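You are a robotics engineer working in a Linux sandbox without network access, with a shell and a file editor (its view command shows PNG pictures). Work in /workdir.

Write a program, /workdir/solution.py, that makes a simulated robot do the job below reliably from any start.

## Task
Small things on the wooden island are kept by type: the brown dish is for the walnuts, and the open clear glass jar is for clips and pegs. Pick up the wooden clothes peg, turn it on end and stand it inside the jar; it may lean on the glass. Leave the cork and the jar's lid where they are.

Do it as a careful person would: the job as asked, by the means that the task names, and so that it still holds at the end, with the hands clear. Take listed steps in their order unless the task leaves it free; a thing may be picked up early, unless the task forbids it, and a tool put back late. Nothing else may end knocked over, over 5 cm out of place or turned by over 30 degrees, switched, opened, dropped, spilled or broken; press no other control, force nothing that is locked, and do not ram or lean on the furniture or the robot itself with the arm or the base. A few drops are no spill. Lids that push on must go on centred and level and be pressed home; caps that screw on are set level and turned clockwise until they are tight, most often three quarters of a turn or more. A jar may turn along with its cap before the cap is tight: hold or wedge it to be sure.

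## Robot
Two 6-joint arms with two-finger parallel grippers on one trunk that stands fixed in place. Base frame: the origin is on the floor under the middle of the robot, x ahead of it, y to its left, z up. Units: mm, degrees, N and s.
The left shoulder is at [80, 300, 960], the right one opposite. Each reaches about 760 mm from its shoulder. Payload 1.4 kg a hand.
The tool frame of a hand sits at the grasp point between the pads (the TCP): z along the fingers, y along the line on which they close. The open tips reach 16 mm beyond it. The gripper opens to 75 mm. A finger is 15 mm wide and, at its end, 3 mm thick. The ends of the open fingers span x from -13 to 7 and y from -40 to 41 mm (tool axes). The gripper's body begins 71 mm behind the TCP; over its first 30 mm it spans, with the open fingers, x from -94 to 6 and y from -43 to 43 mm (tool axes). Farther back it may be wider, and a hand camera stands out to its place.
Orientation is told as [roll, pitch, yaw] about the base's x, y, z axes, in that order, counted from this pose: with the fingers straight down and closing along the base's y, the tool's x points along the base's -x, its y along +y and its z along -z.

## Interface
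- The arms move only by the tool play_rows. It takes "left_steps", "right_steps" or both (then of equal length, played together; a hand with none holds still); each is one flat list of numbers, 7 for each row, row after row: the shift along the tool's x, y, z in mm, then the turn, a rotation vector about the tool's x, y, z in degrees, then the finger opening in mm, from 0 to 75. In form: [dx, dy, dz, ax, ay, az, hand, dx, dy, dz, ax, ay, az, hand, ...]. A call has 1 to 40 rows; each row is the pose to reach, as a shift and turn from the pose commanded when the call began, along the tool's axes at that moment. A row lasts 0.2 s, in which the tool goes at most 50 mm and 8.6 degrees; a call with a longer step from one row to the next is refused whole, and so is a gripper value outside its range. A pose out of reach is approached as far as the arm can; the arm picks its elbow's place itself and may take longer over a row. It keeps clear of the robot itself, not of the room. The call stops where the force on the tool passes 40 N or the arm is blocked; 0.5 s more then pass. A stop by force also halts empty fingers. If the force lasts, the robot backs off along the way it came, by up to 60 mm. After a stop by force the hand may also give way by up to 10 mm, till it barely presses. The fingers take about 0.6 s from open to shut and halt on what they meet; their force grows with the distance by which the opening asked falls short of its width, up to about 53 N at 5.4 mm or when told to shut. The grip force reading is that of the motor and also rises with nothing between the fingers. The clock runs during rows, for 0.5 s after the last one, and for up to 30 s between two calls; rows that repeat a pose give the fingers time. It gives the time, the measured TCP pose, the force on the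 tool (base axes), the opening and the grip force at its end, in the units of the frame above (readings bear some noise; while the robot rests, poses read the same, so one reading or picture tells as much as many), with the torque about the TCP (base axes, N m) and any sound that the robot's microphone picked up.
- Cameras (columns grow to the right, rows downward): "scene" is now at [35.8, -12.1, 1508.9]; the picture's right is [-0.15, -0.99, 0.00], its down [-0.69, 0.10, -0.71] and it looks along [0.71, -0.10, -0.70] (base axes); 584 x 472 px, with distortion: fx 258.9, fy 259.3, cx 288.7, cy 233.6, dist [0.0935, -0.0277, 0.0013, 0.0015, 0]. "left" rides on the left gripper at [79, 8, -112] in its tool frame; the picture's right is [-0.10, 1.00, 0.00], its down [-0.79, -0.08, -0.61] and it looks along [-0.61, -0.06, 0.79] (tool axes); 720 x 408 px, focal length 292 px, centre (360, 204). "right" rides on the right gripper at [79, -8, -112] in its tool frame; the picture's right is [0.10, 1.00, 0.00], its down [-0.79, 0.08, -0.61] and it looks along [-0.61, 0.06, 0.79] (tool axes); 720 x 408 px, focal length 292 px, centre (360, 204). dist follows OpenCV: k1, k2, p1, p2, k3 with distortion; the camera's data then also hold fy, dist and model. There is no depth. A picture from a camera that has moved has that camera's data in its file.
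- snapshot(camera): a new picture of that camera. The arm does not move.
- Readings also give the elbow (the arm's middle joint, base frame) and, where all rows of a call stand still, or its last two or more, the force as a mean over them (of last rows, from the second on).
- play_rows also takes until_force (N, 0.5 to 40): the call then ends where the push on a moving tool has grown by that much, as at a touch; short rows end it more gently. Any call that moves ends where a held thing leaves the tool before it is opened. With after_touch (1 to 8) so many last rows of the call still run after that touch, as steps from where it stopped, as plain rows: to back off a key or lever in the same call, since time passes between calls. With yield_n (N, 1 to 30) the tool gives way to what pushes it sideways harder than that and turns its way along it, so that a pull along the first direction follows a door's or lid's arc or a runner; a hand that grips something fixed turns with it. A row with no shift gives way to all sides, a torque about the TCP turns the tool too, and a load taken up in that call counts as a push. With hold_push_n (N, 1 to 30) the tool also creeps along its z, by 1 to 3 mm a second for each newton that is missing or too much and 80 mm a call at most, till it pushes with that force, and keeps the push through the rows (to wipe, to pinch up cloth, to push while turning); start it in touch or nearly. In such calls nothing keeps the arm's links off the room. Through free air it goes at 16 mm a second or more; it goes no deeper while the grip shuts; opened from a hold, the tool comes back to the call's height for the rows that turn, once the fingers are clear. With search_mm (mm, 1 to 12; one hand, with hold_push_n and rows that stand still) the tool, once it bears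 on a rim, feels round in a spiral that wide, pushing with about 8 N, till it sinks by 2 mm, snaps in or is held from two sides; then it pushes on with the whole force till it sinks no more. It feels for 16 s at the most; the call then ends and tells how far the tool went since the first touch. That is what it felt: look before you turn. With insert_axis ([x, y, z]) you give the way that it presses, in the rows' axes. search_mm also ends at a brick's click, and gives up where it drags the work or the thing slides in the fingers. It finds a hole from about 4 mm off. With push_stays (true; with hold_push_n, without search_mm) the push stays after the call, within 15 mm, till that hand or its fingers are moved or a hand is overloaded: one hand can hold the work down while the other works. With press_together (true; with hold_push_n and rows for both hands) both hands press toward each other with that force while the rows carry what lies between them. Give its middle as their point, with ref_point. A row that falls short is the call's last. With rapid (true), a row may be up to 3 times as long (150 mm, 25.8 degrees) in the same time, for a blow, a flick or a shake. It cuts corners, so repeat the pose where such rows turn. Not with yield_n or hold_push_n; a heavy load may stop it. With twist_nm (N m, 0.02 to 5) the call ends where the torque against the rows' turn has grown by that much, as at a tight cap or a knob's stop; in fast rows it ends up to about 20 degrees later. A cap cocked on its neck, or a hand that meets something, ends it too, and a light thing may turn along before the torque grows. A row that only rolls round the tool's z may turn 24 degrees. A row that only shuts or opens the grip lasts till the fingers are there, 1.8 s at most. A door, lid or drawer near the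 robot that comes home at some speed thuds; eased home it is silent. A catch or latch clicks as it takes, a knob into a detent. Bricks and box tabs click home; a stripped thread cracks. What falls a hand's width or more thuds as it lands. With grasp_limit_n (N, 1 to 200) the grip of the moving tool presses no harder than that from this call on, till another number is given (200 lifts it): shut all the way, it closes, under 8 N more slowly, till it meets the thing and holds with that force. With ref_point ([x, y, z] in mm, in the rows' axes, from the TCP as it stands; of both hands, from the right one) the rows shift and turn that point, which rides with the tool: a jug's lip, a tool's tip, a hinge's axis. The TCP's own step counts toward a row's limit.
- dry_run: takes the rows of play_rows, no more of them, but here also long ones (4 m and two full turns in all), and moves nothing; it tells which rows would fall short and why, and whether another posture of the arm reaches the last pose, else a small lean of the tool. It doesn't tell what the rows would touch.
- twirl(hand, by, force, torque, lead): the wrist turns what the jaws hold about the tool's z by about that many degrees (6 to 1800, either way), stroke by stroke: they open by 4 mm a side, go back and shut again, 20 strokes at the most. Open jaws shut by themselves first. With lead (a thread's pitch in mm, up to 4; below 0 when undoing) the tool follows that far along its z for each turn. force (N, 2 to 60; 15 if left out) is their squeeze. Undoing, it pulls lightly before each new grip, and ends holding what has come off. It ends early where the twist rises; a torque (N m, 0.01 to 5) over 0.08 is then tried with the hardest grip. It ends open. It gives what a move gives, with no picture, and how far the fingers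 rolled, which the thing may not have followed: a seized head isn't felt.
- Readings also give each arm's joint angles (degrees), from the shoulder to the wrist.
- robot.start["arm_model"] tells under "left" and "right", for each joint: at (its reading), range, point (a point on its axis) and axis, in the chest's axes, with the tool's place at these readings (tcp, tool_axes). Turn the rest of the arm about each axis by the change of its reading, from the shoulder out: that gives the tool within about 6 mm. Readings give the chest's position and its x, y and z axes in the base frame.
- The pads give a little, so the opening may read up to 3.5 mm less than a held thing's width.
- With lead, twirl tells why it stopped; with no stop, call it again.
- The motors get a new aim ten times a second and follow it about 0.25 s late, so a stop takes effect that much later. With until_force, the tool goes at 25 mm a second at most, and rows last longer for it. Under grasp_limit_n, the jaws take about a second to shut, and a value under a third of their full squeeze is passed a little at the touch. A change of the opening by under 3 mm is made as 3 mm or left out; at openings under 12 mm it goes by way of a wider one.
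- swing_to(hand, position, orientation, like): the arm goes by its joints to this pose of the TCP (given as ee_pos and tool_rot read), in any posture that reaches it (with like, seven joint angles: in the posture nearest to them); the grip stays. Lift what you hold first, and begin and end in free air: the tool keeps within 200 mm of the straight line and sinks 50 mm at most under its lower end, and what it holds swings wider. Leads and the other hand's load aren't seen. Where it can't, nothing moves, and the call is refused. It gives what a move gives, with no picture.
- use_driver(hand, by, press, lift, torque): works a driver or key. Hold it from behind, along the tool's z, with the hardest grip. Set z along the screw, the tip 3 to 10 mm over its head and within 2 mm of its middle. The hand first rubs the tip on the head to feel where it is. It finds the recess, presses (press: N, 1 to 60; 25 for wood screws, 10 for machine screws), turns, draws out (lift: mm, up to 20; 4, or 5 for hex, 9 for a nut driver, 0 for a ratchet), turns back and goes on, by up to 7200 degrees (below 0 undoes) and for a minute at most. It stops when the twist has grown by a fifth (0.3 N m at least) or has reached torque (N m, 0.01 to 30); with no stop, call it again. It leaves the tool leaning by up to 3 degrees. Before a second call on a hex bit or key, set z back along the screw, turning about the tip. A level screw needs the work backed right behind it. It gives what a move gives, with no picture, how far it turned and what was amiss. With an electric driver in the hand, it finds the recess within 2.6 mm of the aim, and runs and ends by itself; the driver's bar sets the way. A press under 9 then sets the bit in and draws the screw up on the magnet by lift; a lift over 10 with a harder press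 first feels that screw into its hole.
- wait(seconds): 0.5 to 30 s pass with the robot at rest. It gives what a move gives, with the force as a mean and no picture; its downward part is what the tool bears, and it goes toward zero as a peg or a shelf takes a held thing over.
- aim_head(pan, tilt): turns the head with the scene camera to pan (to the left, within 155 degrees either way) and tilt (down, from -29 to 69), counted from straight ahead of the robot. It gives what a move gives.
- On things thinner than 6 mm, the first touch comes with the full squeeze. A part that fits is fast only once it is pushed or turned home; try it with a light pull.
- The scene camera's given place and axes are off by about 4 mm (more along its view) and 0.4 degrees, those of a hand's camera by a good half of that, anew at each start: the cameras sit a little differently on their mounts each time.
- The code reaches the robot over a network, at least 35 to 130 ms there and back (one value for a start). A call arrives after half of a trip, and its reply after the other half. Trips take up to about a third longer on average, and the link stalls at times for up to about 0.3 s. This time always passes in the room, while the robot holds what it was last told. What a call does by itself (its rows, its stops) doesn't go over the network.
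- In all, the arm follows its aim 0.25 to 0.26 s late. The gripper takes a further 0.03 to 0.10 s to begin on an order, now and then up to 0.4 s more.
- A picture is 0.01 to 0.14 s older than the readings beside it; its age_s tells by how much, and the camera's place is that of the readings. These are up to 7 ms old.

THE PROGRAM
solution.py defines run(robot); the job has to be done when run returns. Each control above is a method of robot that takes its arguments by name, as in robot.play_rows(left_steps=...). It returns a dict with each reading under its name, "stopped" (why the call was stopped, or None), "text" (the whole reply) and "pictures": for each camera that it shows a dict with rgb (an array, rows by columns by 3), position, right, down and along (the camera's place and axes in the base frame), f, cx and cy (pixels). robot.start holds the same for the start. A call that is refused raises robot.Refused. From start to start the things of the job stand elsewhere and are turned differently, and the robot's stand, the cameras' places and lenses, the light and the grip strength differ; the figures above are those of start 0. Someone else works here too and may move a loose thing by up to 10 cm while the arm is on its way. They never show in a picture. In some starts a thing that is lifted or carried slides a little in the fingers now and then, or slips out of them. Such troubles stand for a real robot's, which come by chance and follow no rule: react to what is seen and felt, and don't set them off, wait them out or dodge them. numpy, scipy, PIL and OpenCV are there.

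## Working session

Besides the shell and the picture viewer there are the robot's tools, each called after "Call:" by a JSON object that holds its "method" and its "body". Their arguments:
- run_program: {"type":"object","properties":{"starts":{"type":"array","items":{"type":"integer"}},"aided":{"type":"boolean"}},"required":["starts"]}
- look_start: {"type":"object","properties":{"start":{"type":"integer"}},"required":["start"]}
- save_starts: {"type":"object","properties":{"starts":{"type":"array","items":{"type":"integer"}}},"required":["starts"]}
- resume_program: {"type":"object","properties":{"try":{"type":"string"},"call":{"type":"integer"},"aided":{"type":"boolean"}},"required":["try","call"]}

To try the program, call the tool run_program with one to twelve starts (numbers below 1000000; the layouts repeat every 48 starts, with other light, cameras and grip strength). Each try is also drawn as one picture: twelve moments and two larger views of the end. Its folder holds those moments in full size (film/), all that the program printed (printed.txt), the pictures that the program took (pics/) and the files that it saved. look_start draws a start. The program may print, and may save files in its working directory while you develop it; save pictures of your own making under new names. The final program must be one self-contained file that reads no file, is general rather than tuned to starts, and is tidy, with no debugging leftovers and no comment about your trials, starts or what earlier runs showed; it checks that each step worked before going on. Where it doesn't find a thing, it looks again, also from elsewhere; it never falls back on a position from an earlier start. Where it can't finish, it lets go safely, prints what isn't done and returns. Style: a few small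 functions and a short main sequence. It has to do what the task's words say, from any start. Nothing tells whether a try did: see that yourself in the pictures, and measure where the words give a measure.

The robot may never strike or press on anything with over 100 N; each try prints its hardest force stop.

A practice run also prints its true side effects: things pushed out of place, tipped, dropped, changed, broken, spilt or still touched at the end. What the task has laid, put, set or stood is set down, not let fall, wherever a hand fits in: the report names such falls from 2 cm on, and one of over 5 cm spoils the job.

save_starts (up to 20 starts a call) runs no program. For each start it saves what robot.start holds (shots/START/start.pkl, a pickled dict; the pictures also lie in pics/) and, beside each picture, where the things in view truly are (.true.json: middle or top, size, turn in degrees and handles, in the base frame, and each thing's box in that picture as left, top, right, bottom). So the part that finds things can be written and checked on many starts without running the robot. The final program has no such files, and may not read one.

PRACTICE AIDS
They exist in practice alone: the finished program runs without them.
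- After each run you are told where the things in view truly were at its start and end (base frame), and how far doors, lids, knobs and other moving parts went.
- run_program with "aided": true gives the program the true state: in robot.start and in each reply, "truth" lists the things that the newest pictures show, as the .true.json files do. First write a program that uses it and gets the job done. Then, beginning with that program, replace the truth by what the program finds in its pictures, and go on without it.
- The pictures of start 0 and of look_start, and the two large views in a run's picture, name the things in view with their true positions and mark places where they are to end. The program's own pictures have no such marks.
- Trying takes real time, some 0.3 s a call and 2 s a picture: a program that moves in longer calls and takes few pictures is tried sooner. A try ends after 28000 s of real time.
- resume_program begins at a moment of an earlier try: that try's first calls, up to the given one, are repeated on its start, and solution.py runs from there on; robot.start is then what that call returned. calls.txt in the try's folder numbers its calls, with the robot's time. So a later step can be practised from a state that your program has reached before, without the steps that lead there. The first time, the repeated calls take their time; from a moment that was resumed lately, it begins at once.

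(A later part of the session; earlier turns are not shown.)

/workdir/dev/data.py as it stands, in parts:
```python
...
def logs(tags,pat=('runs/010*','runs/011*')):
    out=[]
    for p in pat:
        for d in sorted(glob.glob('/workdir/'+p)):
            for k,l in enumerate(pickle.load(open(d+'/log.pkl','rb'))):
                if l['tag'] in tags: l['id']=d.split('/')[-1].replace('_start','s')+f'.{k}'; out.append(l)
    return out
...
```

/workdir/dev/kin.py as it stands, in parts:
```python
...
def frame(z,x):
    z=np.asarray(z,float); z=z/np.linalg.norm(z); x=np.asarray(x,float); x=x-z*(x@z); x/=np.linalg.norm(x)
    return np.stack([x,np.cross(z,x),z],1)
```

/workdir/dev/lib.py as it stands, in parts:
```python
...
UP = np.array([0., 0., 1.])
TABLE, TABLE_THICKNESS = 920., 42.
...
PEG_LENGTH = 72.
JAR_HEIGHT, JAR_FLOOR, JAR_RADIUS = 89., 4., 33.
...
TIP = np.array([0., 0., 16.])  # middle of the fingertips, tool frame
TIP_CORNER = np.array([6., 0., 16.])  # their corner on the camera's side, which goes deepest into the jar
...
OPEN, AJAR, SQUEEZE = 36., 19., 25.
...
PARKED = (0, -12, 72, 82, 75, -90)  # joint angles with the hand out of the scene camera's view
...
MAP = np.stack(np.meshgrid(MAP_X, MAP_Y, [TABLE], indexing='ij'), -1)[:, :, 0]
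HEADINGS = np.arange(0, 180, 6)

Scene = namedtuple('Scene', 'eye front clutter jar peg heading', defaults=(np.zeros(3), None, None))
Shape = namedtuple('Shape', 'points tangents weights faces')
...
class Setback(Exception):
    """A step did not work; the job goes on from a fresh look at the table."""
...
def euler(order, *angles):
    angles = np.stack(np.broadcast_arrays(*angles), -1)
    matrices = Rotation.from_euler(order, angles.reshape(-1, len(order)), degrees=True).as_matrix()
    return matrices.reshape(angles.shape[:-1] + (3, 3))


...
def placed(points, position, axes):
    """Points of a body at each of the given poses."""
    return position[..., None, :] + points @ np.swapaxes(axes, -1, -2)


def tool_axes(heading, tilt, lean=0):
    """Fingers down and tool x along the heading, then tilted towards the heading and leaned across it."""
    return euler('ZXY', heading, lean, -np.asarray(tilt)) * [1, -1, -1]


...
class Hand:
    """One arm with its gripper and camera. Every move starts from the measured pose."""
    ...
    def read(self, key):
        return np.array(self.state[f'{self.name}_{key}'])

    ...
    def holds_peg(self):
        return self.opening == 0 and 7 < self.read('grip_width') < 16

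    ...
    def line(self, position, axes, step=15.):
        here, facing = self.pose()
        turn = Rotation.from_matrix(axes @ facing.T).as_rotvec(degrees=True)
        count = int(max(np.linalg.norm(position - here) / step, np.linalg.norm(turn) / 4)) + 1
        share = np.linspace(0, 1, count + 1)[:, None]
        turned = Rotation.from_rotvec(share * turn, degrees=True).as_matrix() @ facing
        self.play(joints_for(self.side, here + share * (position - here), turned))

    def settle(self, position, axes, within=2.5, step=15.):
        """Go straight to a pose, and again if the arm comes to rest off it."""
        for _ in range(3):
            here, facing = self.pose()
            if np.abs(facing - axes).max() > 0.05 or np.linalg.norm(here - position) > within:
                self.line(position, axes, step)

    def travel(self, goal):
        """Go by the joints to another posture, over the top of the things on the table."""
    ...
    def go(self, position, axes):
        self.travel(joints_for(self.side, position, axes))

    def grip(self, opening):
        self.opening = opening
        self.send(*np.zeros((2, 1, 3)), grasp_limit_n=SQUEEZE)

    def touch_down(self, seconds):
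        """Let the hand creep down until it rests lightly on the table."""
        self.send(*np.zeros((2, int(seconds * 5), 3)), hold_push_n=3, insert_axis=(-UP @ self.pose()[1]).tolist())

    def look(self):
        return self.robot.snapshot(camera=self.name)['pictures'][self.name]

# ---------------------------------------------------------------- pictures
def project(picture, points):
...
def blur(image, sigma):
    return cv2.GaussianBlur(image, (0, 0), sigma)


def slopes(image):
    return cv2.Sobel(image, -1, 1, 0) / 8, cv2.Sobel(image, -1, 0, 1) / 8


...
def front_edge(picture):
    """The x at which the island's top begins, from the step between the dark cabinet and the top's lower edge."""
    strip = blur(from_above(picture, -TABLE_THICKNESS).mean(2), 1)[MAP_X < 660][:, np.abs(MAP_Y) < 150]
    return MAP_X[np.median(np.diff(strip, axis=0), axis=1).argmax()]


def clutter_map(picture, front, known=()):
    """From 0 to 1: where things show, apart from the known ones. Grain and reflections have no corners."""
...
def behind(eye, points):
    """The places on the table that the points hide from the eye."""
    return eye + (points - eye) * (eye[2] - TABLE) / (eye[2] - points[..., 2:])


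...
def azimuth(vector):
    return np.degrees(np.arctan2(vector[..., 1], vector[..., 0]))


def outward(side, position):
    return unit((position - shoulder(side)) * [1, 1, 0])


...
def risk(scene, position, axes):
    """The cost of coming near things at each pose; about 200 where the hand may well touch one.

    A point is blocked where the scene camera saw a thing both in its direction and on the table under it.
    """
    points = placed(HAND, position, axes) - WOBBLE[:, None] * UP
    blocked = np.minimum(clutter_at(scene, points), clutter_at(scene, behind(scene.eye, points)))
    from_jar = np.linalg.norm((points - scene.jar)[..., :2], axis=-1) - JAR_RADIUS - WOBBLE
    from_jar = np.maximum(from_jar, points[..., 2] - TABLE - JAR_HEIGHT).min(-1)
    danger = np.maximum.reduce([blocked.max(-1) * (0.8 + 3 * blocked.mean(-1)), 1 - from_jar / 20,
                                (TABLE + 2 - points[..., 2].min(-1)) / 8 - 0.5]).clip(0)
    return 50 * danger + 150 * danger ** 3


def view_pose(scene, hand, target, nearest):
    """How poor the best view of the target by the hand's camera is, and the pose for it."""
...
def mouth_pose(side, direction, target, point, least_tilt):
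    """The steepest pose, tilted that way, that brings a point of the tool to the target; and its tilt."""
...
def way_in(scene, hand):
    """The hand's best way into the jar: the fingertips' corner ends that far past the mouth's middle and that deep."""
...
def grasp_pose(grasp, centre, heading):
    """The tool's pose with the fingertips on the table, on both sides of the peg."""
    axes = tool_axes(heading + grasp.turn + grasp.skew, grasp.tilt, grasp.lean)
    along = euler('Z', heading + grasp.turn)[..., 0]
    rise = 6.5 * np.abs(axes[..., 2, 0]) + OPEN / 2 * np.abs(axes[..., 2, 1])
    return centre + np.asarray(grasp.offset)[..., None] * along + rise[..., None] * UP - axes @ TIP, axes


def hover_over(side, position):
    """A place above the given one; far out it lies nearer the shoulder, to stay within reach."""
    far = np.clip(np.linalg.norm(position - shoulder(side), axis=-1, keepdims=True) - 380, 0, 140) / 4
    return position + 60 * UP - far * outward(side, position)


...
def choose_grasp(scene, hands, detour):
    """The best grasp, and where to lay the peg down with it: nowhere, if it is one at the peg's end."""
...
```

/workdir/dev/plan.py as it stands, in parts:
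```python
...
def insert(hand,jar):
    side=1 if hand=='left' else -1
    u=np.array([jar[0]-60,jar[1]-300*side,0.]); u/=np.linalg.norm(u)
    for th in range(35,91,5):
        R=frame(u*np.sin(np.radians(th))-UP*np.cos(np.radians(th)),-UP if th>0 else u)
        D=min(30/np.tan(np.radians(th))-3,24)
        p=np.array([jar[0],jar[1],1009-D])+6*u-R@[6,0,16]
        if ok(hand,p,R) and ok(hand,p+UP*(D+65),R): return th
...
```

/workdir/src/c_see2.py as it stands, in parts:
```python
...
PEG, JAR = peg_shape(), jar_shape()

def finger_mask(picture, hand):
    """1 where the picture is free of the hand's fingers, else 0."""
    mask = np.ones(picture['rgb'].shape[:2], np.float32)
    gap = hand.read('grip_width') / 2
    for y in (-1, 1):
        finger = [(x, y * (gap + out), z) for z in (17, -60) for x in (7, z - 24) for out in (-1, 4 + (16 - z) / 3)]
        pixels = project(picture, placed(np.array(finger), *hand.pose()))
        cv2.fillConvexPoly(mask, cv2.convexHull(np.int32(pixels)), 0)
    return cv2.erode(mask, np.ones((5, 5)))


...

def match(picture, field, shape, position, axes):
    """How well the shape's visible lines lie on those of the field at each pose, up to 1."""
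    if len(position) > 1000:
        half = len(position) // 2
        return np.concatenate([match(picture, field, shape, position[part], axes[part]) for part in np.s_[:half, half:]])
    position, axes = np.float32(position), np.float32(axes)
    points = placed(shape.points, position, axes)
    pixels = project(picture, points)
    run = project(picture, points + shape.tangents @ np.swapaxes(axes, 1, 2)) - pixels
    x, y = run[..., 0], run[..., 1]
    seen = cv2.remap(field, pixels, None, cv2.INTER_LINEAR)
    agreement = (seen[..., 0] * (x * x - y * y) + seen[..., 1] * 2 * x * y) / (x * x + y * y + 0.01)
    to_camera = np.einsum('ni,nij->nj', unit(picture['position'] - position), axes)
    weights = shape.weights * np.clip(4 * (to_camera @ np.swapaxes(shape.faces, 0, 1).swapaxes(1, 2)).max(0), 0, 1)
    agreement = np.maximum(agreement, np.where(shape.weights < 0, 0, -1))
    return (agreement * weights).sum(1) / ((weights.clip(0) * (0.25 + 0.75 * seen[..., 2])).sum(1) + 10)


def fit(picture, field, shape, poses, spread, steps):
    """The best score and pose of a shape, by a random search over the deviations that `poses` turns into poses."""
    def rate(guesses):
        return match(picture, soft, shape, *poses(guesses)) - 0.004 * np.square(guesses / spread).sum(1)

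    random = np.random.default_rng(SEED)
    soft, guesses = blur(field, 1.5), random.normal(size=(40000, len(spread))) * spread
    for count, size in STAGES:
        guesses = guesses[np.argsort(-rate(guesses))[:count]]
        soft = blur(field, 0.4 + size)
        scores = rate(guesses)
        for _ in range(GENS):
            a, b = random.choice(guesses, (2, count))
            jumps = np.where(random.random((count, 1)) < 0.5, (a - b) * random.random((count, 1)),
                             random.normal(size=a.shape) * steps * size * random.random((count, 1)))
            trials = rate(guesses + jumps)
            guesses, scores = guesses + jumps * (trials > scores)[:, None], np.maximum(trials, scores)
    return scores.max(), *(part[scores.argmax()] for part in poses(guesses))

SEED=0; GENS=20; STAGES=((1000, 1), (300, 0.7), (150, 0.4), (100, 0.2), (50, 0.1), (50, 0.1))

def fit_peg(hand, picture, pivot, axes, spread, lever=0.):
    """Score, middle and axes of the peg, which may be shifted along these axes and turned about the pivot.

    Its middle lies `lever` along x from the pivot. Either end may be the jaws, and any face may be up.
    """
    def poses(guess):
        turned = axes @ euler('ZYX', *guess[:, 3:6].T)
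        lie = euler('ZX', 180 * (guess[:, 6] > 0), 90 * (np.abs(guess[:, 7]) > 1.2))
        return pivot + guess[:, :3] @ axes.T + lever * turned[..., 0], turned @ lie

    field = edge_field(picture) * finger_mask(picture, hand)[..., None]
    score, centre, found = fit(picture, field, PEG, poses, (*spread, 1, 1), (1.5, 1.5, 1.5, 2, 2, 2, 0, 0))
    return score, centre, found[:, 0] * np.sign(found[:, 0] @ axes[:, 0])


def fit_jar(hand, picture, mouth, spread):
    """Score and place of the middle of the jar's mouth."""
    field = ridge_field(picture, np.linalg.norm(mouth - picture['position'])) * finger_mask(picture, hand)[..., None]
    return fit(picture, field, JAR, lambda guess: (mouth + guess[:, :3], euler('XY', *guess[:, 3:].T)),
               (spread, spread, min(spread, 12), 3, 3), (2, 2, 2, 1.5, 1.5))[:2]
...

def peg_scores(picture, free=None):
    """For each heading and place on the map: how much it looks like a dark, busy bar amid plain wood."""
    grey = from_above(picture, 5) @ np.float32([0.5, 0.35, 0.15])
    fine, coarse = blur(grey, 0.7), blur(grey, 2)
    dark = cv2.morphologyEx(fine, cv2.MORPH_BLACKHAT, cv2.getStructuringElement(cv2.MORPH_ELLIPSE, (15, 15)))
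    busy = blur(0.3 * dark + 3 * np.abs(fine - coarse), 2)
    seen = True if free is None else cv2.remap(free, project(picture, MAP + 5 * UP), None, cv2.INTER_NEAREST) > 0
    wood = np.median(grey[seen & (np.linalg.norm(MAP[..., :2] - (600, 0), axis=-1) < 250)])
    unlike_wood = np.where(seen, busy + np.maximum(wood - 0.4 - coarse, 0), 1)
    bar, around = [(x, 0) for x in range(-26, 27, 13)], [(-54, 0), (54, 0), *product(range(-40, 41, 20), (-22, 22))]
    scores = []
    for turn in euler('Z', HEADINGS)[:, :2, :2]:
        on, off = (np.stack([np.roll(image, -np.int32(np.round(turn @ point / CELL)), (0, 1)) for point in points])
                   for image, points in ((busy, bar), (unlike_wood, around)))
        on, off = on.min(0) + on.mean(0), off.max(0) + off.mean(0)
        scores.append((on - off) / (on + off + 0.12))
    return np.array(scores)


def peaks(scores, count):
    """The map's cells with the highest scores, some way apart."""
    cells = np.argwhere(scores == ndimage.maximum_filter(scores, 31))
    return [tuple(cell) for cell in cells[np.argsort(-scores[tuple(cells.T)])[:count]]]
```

View /workdir/view/a.png

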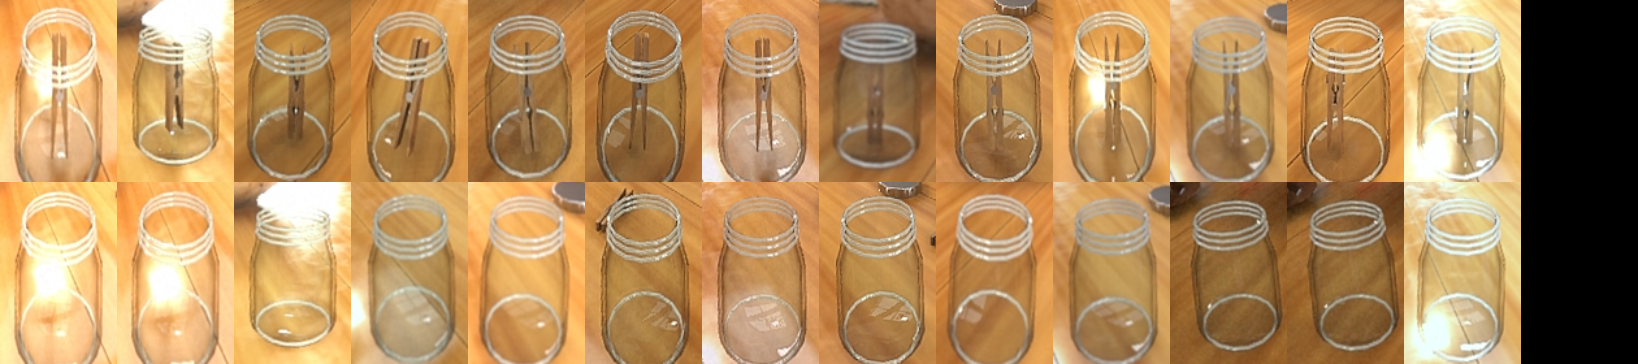

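```bash
cd /workdir; python - <<'EOF'
s=open('src/c_see2.py').read()
# fields carry the finger mask
i=s.index('def finger_mask'); j=s.index('def match(')
s=s[:i]+'''def line_field(picture, cosine, sine, strength):
    """For each pixel: the doubled angle of the line through it, as a vector of length up to 1, and whether it is seen."""
    return np.dstack([cosine, sine, strength]) * (picture.get('free', 1) / strength)[..., None]


def edge_field(picture):
    x, y = slopes(blur(np.log(picture['rgb'].astype(np.float32) + 20), 0.8))
    xx, xy, yy = (blur(term.mean(2), 0.7) for term in (x * x, x * y, y * y))
    return line_field(picture, yy - xx, -2 * xy, xx + yy + 0.012 ** 2)


def ring_field(picture, distance):
    """Pale lines as thick as the jar's rings are at that distance."""
    sigma = float(max(0.9, 0.9 * picture['f'] / distance))
    blue = blur(picture['rgb'][..., 2].astype(np.float32), sigma)
    xx, xy, yy = (cv2.Sobel(blue, -1, *orders) * sigma ** 2 / 4 for orders in ((2, 0), (1, 1), (0, 2)))
    pale = xx + yy < 0
    return line_field(picture, (xx - yy) * pale, 2 * xy * pale, np.hypot(xx - yy, 2 * xy) + 3)


'''+s[j:]
i=s.index('def fit('); j=s.index('def peg_scores')
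s=s[:i]+'''def fit(picture, field, shape, poses, spread, steps):
    """The best score and pose of a shape, by a random search over the deviations that `poses` turns into poses."""
    def rate(guesses):
        return match(picture, soft, shape, *poses(guesses)) - 0.004 * np.square(guesses / spread).sum(1)

    random = np.random.default_rng(0)
    soft, guesses = blur(field, 1.5), random.normal(size=(40000, len(spread))) * spread
    for count, size in ((1000, 1), (300, 0.7), (150, 0.4), (100, 0.2), (50, 0.1)):
        guesses = guesses[np.argsort(-rate(guesses))[:count]]
        soft = blur(field, 0.4 + size)
        scores = rate(guesses)
        for _ in range(24):
            a, b = random.choice(guesses, (2, count))
            jumps = np.where(random.random((count, 1)) < 0.5, a - b, random.normal(size=a.shape) * steps * size)
            jumps *= random.random((count, 1))
            trials = rate(guesses + jumps)
            guesses, scores = guesses + jumps * (trials > scores)[:, None], np.maximum(trials, scores)
    return scores.max(), *(part[scores.argmax()] for part in poses(guesses))


def fit_peg(pictures, pivot, axes, spread, lever=0.):
    """Score, middle and direction of the peg, which may be shifted along these axes and turned about the pivot.

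    Its middle lies `lever` along x from the pivot. Either end may be the jaws, and any face may be up.
    Several pictures are for a held peg, which keeps its place in them while the background changes.
    """
    def poses(guess):
        turned = axes @ euler('ZYX', *guess[:, 3:6].T)
        lie = euler('ZX', 180 * (guess[:, 6] > 0), 90 * (np.abs(guess[:, 7]) > 1.2))
        return pivot + guess[:, :3] @ axes.T + lever * turned[..., 0], turned @ lie

    field = np.mean([edge_field(picture) for picture in pictures], 0)
    score, centre, found = fit(pictures[-1], field, PEG, poses, (*spread, 1, 1), (1.5, 1.5, 1.5, 2, 2, 2, 0, 0))
    return score, centre, found[:, 0] * np.sign(found[:, 0] @ axes[:, 0])


def fit_jar(picture, mouth, spread):
    """Score and place of the middle of the jar's mouth."""
    def poses(guess):
        return mouth + guess[:, :3], euler('XY', *guess[:, 3:].T)

    field = ring_field(picture, np.linalg.norm(mouth - picture['position']))
    return fit(picture, field, JAR, poses, (spread, spread, min(spread, 10), 3, 3), (2, 2, 2, 1.5, 1.5))[:2]


def jar_scores(picture):
    """For each place on the map: how much the scene camera's picture looks like the jar standing there."""
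    mouths = (MAP[::2, ::2] + JAR_HEIGHT * UP).reshape(-1, 3)
    scores = match(picture, ring_field(picture, 750), JAR, mouths, np.tile(np.eye(3), (len(mouths), 1, 1)))
    return cv2.resize(scores.reshape(MAP[::2, ::2].shape[:2]), MAP.shape[1::-1])


'''+s[j:]
s=s.replace("def peg_scores(picture, free=None):","def peg_scores(picture):")
s=s.replace("""    seen = True if free is None else cv2.remap(free, project(picture, MAP + 5 * UP), None, cv2.INTER_NEAREST) > 0
""","""    free = picture.get('free', np.ones(picture['rgb'].shape[:2]))
    seen = cv2.remap(free, project(picture, MAP + 5 * UP), None, cv2.INTER_NEAREST) > 0
""")
i=s.index('def peaks(')
s=s[:i]+'''def peaks(scene, scores, count):
    """The cells of the map within the arms' reach that have the highest scores, some way apart."""
    x, y = MAP[..., 0], MAP[..., 1]
    cells = np.argwhere((scores == ndimage.maximum_filter(scores, 31)) & (x > scene.front) & (x < 850) & (np.abs(y) < 370))
    return [tuple(cell) for cell in cells[np.argsort(-scores[tuple(cells.T)])[:count]]]
'''
open('src/c_see2.py','w').write(s)
s=open('src/b_arm.py').read()
s=s.replace("""        return self.robot.snapshot(camera=self.name)['pictures'][self.name]
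""","""        \"\"\"A picture by the hand's camera, with a mask of what the fingers leave free.\"\"\"
        self.state = self.robot.snapshot(camera=self.name)
        picture = self.state['pictures'][self.name]
        free, gap = np.ones(picture['rgb'].shape[:2], np.float32), self.read('grip_width') / 2
        for y in (-1, 1):
            finger = [(x, y * (gap + out), z) for z in (17, -60) for x in (7, z - 24) for out in (-1, 4 + (16 - z) / 3)]
            cv2.fillConvexPoly(free, cv2.convexHull(np.int32(project(picture, placed(np.array(finger), *self.pose())))), 0)
        return dict(picture, free=cv2.erode(free, np.ones((5, 5))))

    def park(self):
        self.opening = 75.
        self.travel(PARKED)
""")
open('src/b_arm.py','w').write(s)
s=open('src/a_head.py').read()
s=s.replace("Scene = namedtuple('Scene', 'eye front clutter jar peg heading', defaults=(np.zeros(3), None, None))","Scene = namedtuple('Scene', 'picture front clutter jar peg heading', defaults=(np.zeros(3), None, None))")
open('src/a_head.py','w').write(s)
s=open('src/d_plan.py').read()
s=s.replace("behind(scene.eye, points)","behind(scene.picture['position'], points)")
open('src/d_plan.py','w').write(s)
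EOF
cat > src/e_job.py <<'EOF'


# ---------------------------------------------------------------- finding the things

def look_over(scene, hands, scores, height):
    """Show the likeliest places, and then the rest of the table, to the camera of whichever hand sees them better."""
    rest = [(scene.front + x, y, TABLE) for x in (110, 280) for y in (0, 190, -190)]
    for place in np.array([MAP[cell] for cell in peaks(scene, scores, 4)] + rest):
        views = [view_pose(scene, hand, place + height * UP, 280) for hand in hands]
        best = np.argmin([view[0] for view in views])
        if np.isfinite(views[best][0]):
            hands[1 - best].park()
            hands[best].go(*views[best][1:])
            yield place, hands[best].look()


def survey(robot, hands):
    """A fresh look at the table with the hands out of the way: its edge, what stands on it, and the jar."""
    for hand in hands:
        hand.park()
    robot.aim_head(pan=0, tilt=48)
    overview = robot.snapshot(camera='scene')['pictures']['scene']
    front = front_edge(overview)
    scene = Scene(overview, front, clutter_map(overview, front))
    for place, picture in look_over(scene, hands, jar_scores(overview), 40):
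        score, mouth = fit_jar(picture, place + JAR_HEIGHT * UP, 35)
        if score > 0.3:
            return scene._replace(jar=np.append(mouth[:2], TABLE))
    raise Setback('the jar is not to be seen')


def sightings(scene, picture):
    """Score, middle and heading of whatever could be the peg in a hand's picture."""
    bars = peg_scores(picture)
    for cell in peaks(scene, bars.max(0), 3):
        bar = bars[:, cell[0], cell[1]]
        near, outside = np.linalg.norm(MAP[cell] - picture['position']) < 520, np.linalg.norm(MAP[cell] - scene.jar) > 25
        if near and outside and bar.max() > 0.25:
            axes = euler('Z', HEADINGS[bar.argmax()])
            score, centre, direction = fit_peg([picture], MAP[cell] + 5 * UP, axes, (6, 6, 7, 7, 3, 3))
            yield score + bar.max(), centre, azimuth(direction)


def find_peg(scene, hands):
    """The scene with the peg in it. A hand's camera knows the peg best, the scene camera its place."""
    bars, found = peg_scores(scene.picture), []
    for _, picture in look_over(scene, hands, bars.max(0), 0):
        found += sightings(scene, picture)
        if any(score > 1.05 for score, *_ in found):
            break
    score, centre, heading = max(found, key=lambda sighting: sighting[0], default=(0, None, None))
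    if score < 0.9:
        raise Setback('the peg is not to be seen')
    askew = (HEADINGS - heading + 90) % 180 - 90
    bars -= np.square(askew / 35)[:, None, None] + np.square((MAP - centre)[..., :2] / 90).sum(-1)
    turn, *cell = np.unravel_index(bars.argmax(), bars.shape)
    peg, heading = MAP[tuple(cell)], heading + askew[turn] / 2
    half = euler('Z', heading)[:, 0] * PEG_LENGTH / 2
    known = (peg - half, peg + half, 64), (scene.jar, scene.jar + JAR_HEIGHT * UP, 110)
    return scene._replace(peg=peg, heading=heading, clutter=clutter_map(scene.picture, scene.front, known))


def view_jar(scene, hand):
    """Two pictures with the jar beside the fingers, and its mouth in each."""
    mouth, pictures, mouths = scene.jar + JAR_HEIGHT * UP, [], []
    for aside in (-55, 55):
        target = mouth + aside * np.cross(UP, outward(hand.side, mouth)) - 25 * UP
        hand.go(*view_pose(scene, hand, target, 250)[1:])
        picture = hand.look()
        score, seen = fit_jar(picture, mouth, 12)
        if score > 0.3:
            pictures.append(picture)
            mouths.append(seen)
    if not mouths or np.ptp(mouths, axis=0).max() > 18:
        raise Setback('the jar is not where it was')
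    return pictures, mouths


def peg_in_jar(scene, hand):
    scores = []
    for picture, mouth in zip(*view_jar(scene, hand)):
        upright = euler('ZY', azimuth(mouth - picture['position']), -90)
        middle = mouth + (JAR_FLOOR + PEG_LENGTH / 2 - JAR_HEIGHT) * UP
        scores.append(fit_peg([picture], middle, upright, (2, 3, 8, 5, 18, 25))[0])
    return min(scores) > 0.3 and max(scores) > 0.36


# ---------------------------------------------------------------- the steps of the job

def approach(hand, position, axes):
    hover = hover_over(hand.side, position)
    hand.go(hover, axes)
    hand.settle(hover, axes, within=8)


def back_off(hand):
    here, facing = hand.pose()
    hand.line(here + 14 * UP, facing)
    hand.line(hover_over(hand.side, here), facing)


def pick_up(scene, grasp):
    """Close in on the peg by the hand's camera, grip it and lift it."""
    hand, centre, heading = grasp.hand, scene.peg + 5 * UP, scene.heading
    hand.opening = OPEN
    approach(hand, *grasp_pose(grasp, scene.peg, heading))
    for lift, spread in ((30, (14, 14, 7, 7, 3, 3)), (16, (6, 5, 5, 4, 3, 3))):
        score, centre, direction = fit_peg([hand.look()], centre, euler('Z', heading), spread)
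        if score < 0.4 or np.linalg.norm((centre - scene.peg)[:2]) > 40:
            raise Setback('the peg is not where it was')
        heading = azimuth(direction)
        position, axes = grasp_pose(grasp, centre - 5 * UP, heading)
        hand.settle(position + lift * UP, axes)
    hand.touch_down(2.4)
    hand.grip(AJAR + abs(grasp.skew) / 4)
    hand.touch_down(0.8)
    hand.grip(0)
    if not hand.holds_peg():
        hand.grip(OPEN)
    back_off(hand)
    if not hand.holds_peg():
        raise Setback('the fingers missed the peg')


def lay_down(grasp, spot, heading):
    hand = grasp.hand
    position, axes = grasp_pose(grasp._replace(skew=0), spot, heading)
    approach(hand, position, axes)
    hand.settle(position + 26 * UP, axes, within=5)
    hand.touch_down(3.4)
    hand.grip(OPEN)
    back_off(hand)


def held_foot(grasp, pictures):
    """Where the held peg's free end is in the tool frame."""
    here, facing = pictures[-1]['tool']
    tilt = np.radians(grasp.tilt)
    pivot = TIP + [0, 0, 6.5 * np.tan(tilt) - 5.5 / np.cos(tilt)]
    axes = facing @ euler('Y', -grasp.tilt) * [1, -1, -1]
    score, centre, direction = fit_peg(pictures, here + facing @ pivot, axes, (6, 1.5, 1.5, 5, 12, 6), 30)
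    if score < 0.35:
        raise Setback('the peg is not to be seen in the fingers')
    return (centre + direction * PEG_LENGTH / 2 - here) @ facing


def stand_in_jar(scene, grasp):
    """Lead the peg's foot through the mouth, follow it with the fingertips and let go just over the floor."""
    hand = grasp.hand
    pictures, mouths = view_jar(scene, hand)
    foot, mouth, way = held_foot(grasp, pictures), np.mean(mouths, 0), way_in(scene, hand)
    ahead = euler('Z', way.direction)[:, 0]
    hang = tool_axes(way.direction + 180, -way.tilt) @ (foot - TIP_CORNER)
    if np.linalg.norm((hang + way.forward * ahead)[:2]) > 17 or hang[2] > -44:
        raise Setback('the peg has shifted in the fingers')
    depth = min(way.depth, JAR_HEIGHT - JAR_FLOOR + hang[2] - 1)

    def pose(share, forward, height):
        point = foot + share * (TIP_CORNER - foot)
        return mouth_pose(hand.side, way.direction, mouth + forward * ahead + height * UP, point, way.tilt)[:2]

    hand.go(*pose(0, -25, 30))
    hand.settle(*pose(0, 0, 16), within=3, step=10)
    hand.settle(*pose(0.6, way.forward / 2, 0), within=4, step=6)
    score, mouth = fit_jar(hand.look(), mouth, 6)
    if score < 0.27:
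        raise Setback('the jar is not round the peg')
    hand.settle(*pose(1, way.forward, -depth), within=3, step=4)
    hand.grip(AJAR)
    hand.line(*pose(1, way.forward - 12, 14), step=6)
    hand.line(*pose(1, -50, 45))


def carry(scene, grasp, spot):
    """Take the peg to the spot, or without one into the jar; if that fails, it is laid back where it was."""
    try:
        pick_up(scene, grasp)
        if spot is None:
            stand_in_jar(scene, grasp)
    finally:
        if grasp.hand.holds_peg():
            lay_down(grasp, *(spot or (scene.peg, scene.heading)))


def run(robot):
    hands = [Hand(robot, 'left'), Hand(robot, 'right')]
    at_jar, done = None, False
    for attempt in range(ATTEMPTS):
        try:
            scene = survey(robot, hands)
            if at_jar:
                hands[at_jar is hands[0]].park()
                done = peg_in_jar(scene, at_jar)
            if done:
                break
            scene = find_peg(scene, hands)
            grasp, spot = choose_grasp(scene, hands, detour=25 + 10 * attempt)
            hands[grasp.hand is hands[0]].park()
            at_jar = None if spot else grasp.hand
            carry(scene, grasp, spot)
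        except Setback as setback:
            print(setback)
    for hand in hands:
        hand.park()
    print('The peg stands in the jar.' if done else 'Not done: the peg was not seen standing in the jar.')
EOF
sed -i "s/return dict(picture, free=cv2.erode(free, np.ones((5, 5))))/return dict(picture, free=cv2.erode(free, np.ones((5, 5))), tool=self.pose())/" src/b_arm.py
sed -i "s/^OPEN, AJAR, SQUEEZE = .*/&\nATTEMPTS = 12/" src/a_head.py
cat > dev/spy.py <<'EOF'


# ---- development logging
import pickle, time
LOG=[]; TRUTH={}; TXT=open('log.txt','w'); np.set_printoptions(precision=1,suppress=True,linewidth=200)
def say(*a): print(*a,file=TXT,flush=True)
def note(r):
    for t in r.get('truth',[]):
        if 'centre' in t: TRUTH[t['name']]=t
        elif 'top' in t: TRUTH['goal']=t
def tp():
    t=TRUTH.get('clothes peg'); return t and (t['centre'],t['yaw'],t['tilt'],t['foot_top_z'])
class Spy:
    def __init__(s,robot): s.robot=robot; s.start=robot.start; s.Refused=robot.Refused; note(s.start); s.n=0
    def __getattr__(s,n):
        def f(**kw):
            r=getattr(s.robot,n)(**kw); note(r); s.n+=1
            if n=='play_rows':
                h='left' if 'left_steps' in kw else 'right'; rows=kw[h+'_steps']
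                say(f"  #{s.n} {r['clock']} {h[0]} n{len(rows)//7} {'T' if 'hold_push_n' in kw else 'd'}{np.linalg.norm(rows[-7:-4]):.0f}",r[h+'_ee_pos'],r[h+'_ft_force'],r[h+'_grip_width'],np.round(r[h+'_joint angles']).astype(int),(r['stopped'] or '')[:70])
            return r
        return f
def wrap(name,show):
    f=globals()[name]
    def g(*a,**k):
        try: r=f(*a,**k)
        except Setback as e: say('SETBACK in',name,e); raise
        show(r,*a); return r
    globals()[name]=g
def keep(name,r,a): LOG.append(dict(tag=name,args=a,out=r,truth=dict(TRUTH))); return len(LOG)-1
wrap('fit_peg',lambda r,*a: say(' fit_peg',keep('peg',r,a),a[3][:2],'%.2f'%r[0],r[1],'az %.0f el %.0f'%(azimuth(r[2]),np.degrees(np.arcsin(r[2][2]))),'|',tp()))
wrap('fit_jar',lambda r,*a: say(' fit_jar',keep('jar',r,a),a[2],'%.2f'%r[0],r[1],'|',TRUTH.get('goal',{}).get('top')))
wrap('find_peg',lambda r,*a: say('FOUND',keep('scene',tuple(r),None),r.peg,'%.0f'%r.heading,r.jar,'|',tp()))
wrap('choose_grasp',lambda r,*a: say('GRASP',r[0].hand.name,np.array(r[0][1:]),r[1] and (r[1][0],float(r[1][1])),np.array(way_in(a[0],r[0].hand))))
wrap('held_foot',lambda r,*a: say('FOOT',r))
wrap('peg_in_jar',lambda r,*a: say('INJAR',r,tp()))
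for _n in ('pick_up','lay_down','stand_in_jar','survey'): wrap(_n,lambda r,*a,_n=_n: say('done',_n))
_s=sightings
def sightings(*a):
    r=list(_s(*a)); say(' sightings',[('%.2f'%q[0],q[1][:2].round()) for q in r]); return r
_run=run
def run(robot):
    try: _run(Spy(robot))
    finally: pickle.dump(LOG,open('log.pkl','wb'))
EOF
cat > dev/build.sh <<'EOF'
cd /workdir; cat src/a_head.py src/b_arm.py src/c_see.py src/c_see2.py src/d_plan.py src/e_job.py > dev/lib.py
if [ "$1" = final ]; then cp dev/lib.py solution.py; else cat dev/lib.py dev/spy.py > solution.py; fi
EOF
sh dev/build.sh; python - <<'EOF'
import sys,time; sys.path.insert(0,'dev')
from data import *
l=logs(['scene'])[0]; p=l['pic']; t0=time.time(); sc=Scene(p,front_edge(p),None)
print([MAP[c] for c in peaks(sc,jar_scores(p),4)],time.time()-t0); print([MAP[c] for c in peaks(sc,peg_scores(p).max(0),4)],time.time()-t0, l['truth']['clothes peg'],l['truth']['goal'])
EOF
```

```text
[array([ 508., -142.,  920.]), array([680., 108., 920.]), array([586.,  98., 920.]), array([ 446., -118.,  920.])] 0.480945348739624
[array([592.,  12., 920.]), array([646., 104., 920.]), array([504., 206., 920.]), array([800., 350., 920.])] 0.783719539642334 {'name': 'clothes peg', 'centre': [589.0, 4.0, 925.0], 'size': [72.0, 12.0, 10.0], 'yaw': -33.0, 'tilt': 0, 'foot_top_z': [920.0, 930.0]} {'name': 'nut jar', 'top': [501.0, -147.0, 924.0], 'size': [45.0, 45.0], 'yaw': -140.0}
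```

```bash
cd /workdir; ls; cat dev/build.sh; wc -l src/*.py dev/spy.py; cat src/a_head.py src/b_arm.py
```

```text
dev
pics
runs
shots
solution.py
src
src_v1
start0
view
cd /workdir; cat src/a_head.py src/b_arm.py src/c_see.py src/c_see2.py src/d_plan.py src/e_job.py > dev/lib.py
if [ "$1" = final ]; then cp dev/lib.py solution.py; else cat dev/lib.py dev/spy.py > solution.py; fi
   47 src/a_head.py
  159 src/b_arm.py
   55 src/c_see.py
  160 src/c_see2.py
  162 src/d_plan.py
  205 src/e_job.py
   44 dev/spy.py
  832 total
"""Stand the wooden clothes peg on end inside the glass jar.

The jar is deeper than the peg is long, so the fingers must hold the peg by one end, with the hand
tilted, and follow it into the mouth. Where the peg lies so that no arm can take it that way, it is
first laid down at a free spot where one can. Units: mm and degrees, in the base frame.
"""
from collections import namedtuple
from itertools import product

import cv2
import numpy as np
from scipy import ndimage
from scipy.spatial.transform import Rotation

UP = np.array([0., 0., 1.])
TABLE, TABLE_THICKNESS = 920., 42.
CRUISE = TABLE + 185  # the hand travels at this height or above
PEG_LENGTH = 72.
JAR_HEIGHT, JAR_FLOOR, JAR_RADIUS = 89., 4., 33.
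JAR_RINGS = [(27., 87.7, 1), (27.5, 82.8, 0.5), (28., 77.8, 0.7), (28.2, 4., 1)]  # pale rings: radius, height, weight

TIP = np.array([0., 0., 16.])  # middle of the fingertips, tool frame
TIP_CORNER = np.array([6., 0., 16.])  # their corner on the camera's side, which goes deepest into the jar
CAMERA = np.array([79., 0., -112.])
SIGHT = np.array([-0.28, 0., 0.96])  # from the camera to the middle of what the fingers leave free of its picture
END_GRIP = 13.  # length of the peg that is left behind that corner
OPEN, AJAR, SQUEEZE = 36., 19., 25.
ATTEMPTS = 12
JOINT_LOW = np.array([-148, -88, 22, -88, 2, -112])
JOINT_HIGH = np.array([173, 118, 175, 88, 178, 112])
FRICTION = np.array([0.25, 0.45, 0.25, 0.3, 0.3, 0.3])  # how far each joint trails its aim
PARKED = (0, -12, 72, 82, 75, -90)  # joint angles with the hand out of the scene camera's view

CELL = 2.
MAP_X, MAP_Y = np.arange(240, 1000, CELL), np.arange(-520, 520, CELL)
MAP = np.stack(np.meshgrid(MAP_X, MAP_Y, [TABLE], indexing='ij'), -1)[:, :, 0]
HEADINGS = np.arange(0, 180, 6)

Scene = namedtuple('Scene', 'picture front clutter jar peg heading', defaults=(np.zeros(3), None, None))
Shape = namedtuple('Shape', 'points tangents weights faces')
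Way = namedtuple('Way', 'cost direction tilt forward depth')
Grasp = namedtuple('Grasp', 'hand turn skew tilt lean offset')


class Setback(Exception):
    """A step did not work; the job goes on from a fresh look at the table."""


# ---------------------------------------------------------------- arm geometry

def euler(order, *angles):
    angles = np.stack(np.broadcast_arrays(*angles), -1)
    matrices = Rotation.from_euler(order, angles.reshape(-1, len(order)), degrees=True).as_matrix()
    return matrices.reshape(angles.shape[:-1] + (3, 3))


def unit(vectors):
    return vectors / np.maximum(np.linalg.norm(vectors, axis=-1, keepdims=True), 1e-9)


def placed(points, position, axes):
    """Points of a body at each of the given poses."""
    return position[..., None, :] + points @ np.swapaxes(axes, -1, -2)


def tool_axes(heading, tilt, lean=0):
    """Fingers down and tool x along the heading, then tilted towards the heading and leaned across it."""
    return euler('ZXY', heading, lean, -np.asarray(tilt)) * [1, -1, -1]


def shoulder(side):
    return np.array([60., 300. * side, 960.])


def tool_pose(side, joints):
    swing, lift, elbow, bend, yaw, roll = np.moveaxis(joints, -1, 0)
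    fore = lift + elbow - 90
    links = ((0, [20, 0, 0]), (lift, [0, 0, 264]), (fore, [245, 0, 60]), (fore + bend, [74, 0, 0]))
    wrist = shoulder(side) + sum(euler('ZY', -side * swing, pitch) @ link for pitch, link in links)
    axes = euler('ZYZ', -side * swing, fore + bend, side * (yaw - 90)) @ euler('YZ', 90, -side * roll)
    return wrist + axes @ [44, 0, 166.3], axes


def joints_for(side, position, axes):
    """Elbow-up joint angles for tool poses; a pose that is too far gets a straight elbow."""
    wrist = position - axes @ [44, 0, 166.3] - shoulder(side)
    swing = np.degrees(np.arctan2(wrist[..., 1], wrist[..., 0]))
    local = euler('Z', -swing) @ axes
    pitch = np.arctan2(-local[..., 2, 2], local[..., 0, 2])
    yaw = np.arcsin(np.clip(local[..., 1, 2], -1, 1))
    roll = np.arctan2(local[..., 1, 0], local[..., 1, 1])
    out = np.hypot(wrist[..., 0], wrist[..., 1]) - 20 - 74 * np.cos(pitch)
    rise = wrist[..., 2] + 74 * np.sin(pitch)
    upper, fore = 264, np.hypot(245, 60)
    fold = np.arccos(np.clip((out ** 2 + rise ** 2 - upper ** 2 - fore ** 2) / (2 * upper * fore), -1, 1))
    lift = np.arctan2(out, rise) - np.arctan2(fore * np.sin(fold), upper + fore * np.cos(fold))
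    elbow = fold + np.arctan2(60, 245)
    angles = [lift, elbow, pitch - lift - elbow + np.pi / 2, np.pi / 2 + side * yaw, -side * roll]
    return np.stack([-side * swing, *np.degrees(angles)], -1)


def spare(side, position, axes):
    """Degrees left to the nearest joint limit; below zero the pose is out of reach."""
    joints = joints_for(side, position, axes)
    return np.minimum(joints - JOINT_LOW, JOINT_HIGH - joints).min(-1)


def raised(side, joints):
    """A posture over the given one in which the hand is clear of the things on the table."""
    position, axes = tool_pose(side, np.array(joints, float))
    position[2] = max(position[2], CRUISE)
    joints = np.clip(joints_for(side, position, axes), JOINT_LOW + 8, JOINT_HIGH - 4)
    while tool_pose(side, joints)[0][2] < CRUISE - 1 and joints[1] > -40:
        joints[1] -= 1
    return joints


class Hand:
    """One arm with its gripper and camera. Every move starts from the measured pose."""

    def __init__(self, robot, name):
        self.robot, self.name, self.side = robot, name, 1 if name == 'left' else -1
        self.state, self.opening, self.drag = robot.start, 75., np.zeros(6)

    def read(self, key):
        return np.array(self.state[f'{self.name}_{key}'])

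    def pose(self):
        return self.read('ee_pos'), euler('xyz', *self.read('tool_rot')) * [-1, 1, -1]

    def holds_peg(self):
        return self.opening == 0 and 7 < self.read('grip_width') < 16

    def send(self, shifts, turns, **options):
        rows = np.column_stack([shifts, turns, np.full(len(shifts), self.opening)])
        steps = np.vstack([rows, rows[-1]]).ravel().tolist()
        self.state = self.robot.play_rows(**{f'{self.name}_steps': steps}, **options)
        if self.state['stopped']:
            self.drag = np.zeros(6)
            raise Setback(f'the {self.name} arm was stopped: {self.state["stopped"]}')

    def play(self, postures):
        """Go from the first posture through the others. Each joint's aim leads by what its friction holds back."""
        drags = [self.drag]
        for change in np.diff(postures, axis=0):
            drags.append(np.clip(drags[-1] + 4 * change, -FRICTION, FRICTION))
        positions, axes = tool_pose(self.side, postures + drags)
        self.drag = drags[-1]
        for first in range(0, len(postures) - 1, 38):
            part = slice(first + 1, first + 39)
            turns = Rotation.from_matrix(axes[first].T @ axes[part]).as_rotvec(degrees=True)
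            self.send((positions[part] - positions[first]) @ axes[first], turns)

    def line(self, position, axes, step=15.):
        here, facing = self.pose()
        turn = Rotation.from_matrix(axes @ facing.T).as_rotvec(degrees=True)
        count = int(max(np.linalg.norm(position - here) / step, np.linalg.norm(turn) / 4)) + 1
        share = np.linspace(0, 1, count + 1)[:, None]
        turned = Rotation.from_rotvec(share * turn, degrees=True).as_matrix() @ facing
        self.play(joints_for(self.side, here + share * (position - here), turned))

    def settle(self, position, axes, within=2.5, step=15.):
        """Go straight to a pose, and again if the arm comes to rest off it."""
        for _ in range(3):
            here, facing = self.pose()
            if np.abs(facing - axes).max() > 0.05 or np.linalg.norm(here - position) > within:
                self.line(position, axes, step)

    def travel(self, goal):
        """Go by the joints to another posture, over the top of the things on the table."""
        start = np.delete(self.read('joint angles'), 2)
        if np.abs(start - goal).max() < 3:
            return
        stations = [start, raised(self.side, start), raised(self.side, goal), np.array(goal, float)]
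        path = np.vstack([np.linspace(a, b, 200) for a, b in zip(stations, stations[1:])])
        positions, axes = tool_pose(self.side, path)
        effort = np.maximum.reduce([np.linalg.norm(np.diff(positions, axis=0), axis=1) / 30,
                                    np.linalg.norm(np.diff(axes, axis=0), axis=(1, 2)) / 0.13,
                                    np.abs(np.diff(path, axis=0)).max(1) / 6]).cumsum()
        rows = np.searchsorted(effort, np.linspace(0, effort[-1], int(effort[-1]) + 2)[1:]) + 1
        self.play(path[[0, *rows]])

    def go(self, position, axes):
        self.travel(joints_for(self.side, position, axes))

    def grip(self, opening):
        self.opening = opening
        self.send(*np.zeros((2, 1, 3)), grasp_limit_n=SQUEEZE)

    def touch_down(self, seconds):
        """Let the hand creep down until it rests lightly on the table."""
        self.send(*np.zeros((2, int(seconds * 5), 3)), hold_push_n=3, insert_axis=(-UP @ self.pose()[1]).tolist())

    def look(self):
        """A picture by the hand's camera, with a mask of what the fingers leave free."""
        self.state = self.robot.snapshot(camera=self.name)
        picture = self.state['pictures'][self.name]
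        free, gap = np.ones(picture['rgb'].shape[:2], np.float32), self.read('grip_width') / 2
        for y in (-1, 1):
            finger = [(x, y * (gap + out), z) for z in (17, -60) for x in (7, z - 24) for out in (-1, 4 + (16 - z) / 3)]
            cv2.fillConvexPoly(free, cv2.convexHull(np.int32(project(picture, placed(np.array(finger), *self.pose())))), 0)
        return dict(picture, free=cv2.erode(free, np.ones((5, 5))), tool=self.pose())

    def park(self):
        self.opening = 75.
        self.travel(PARKED)
```

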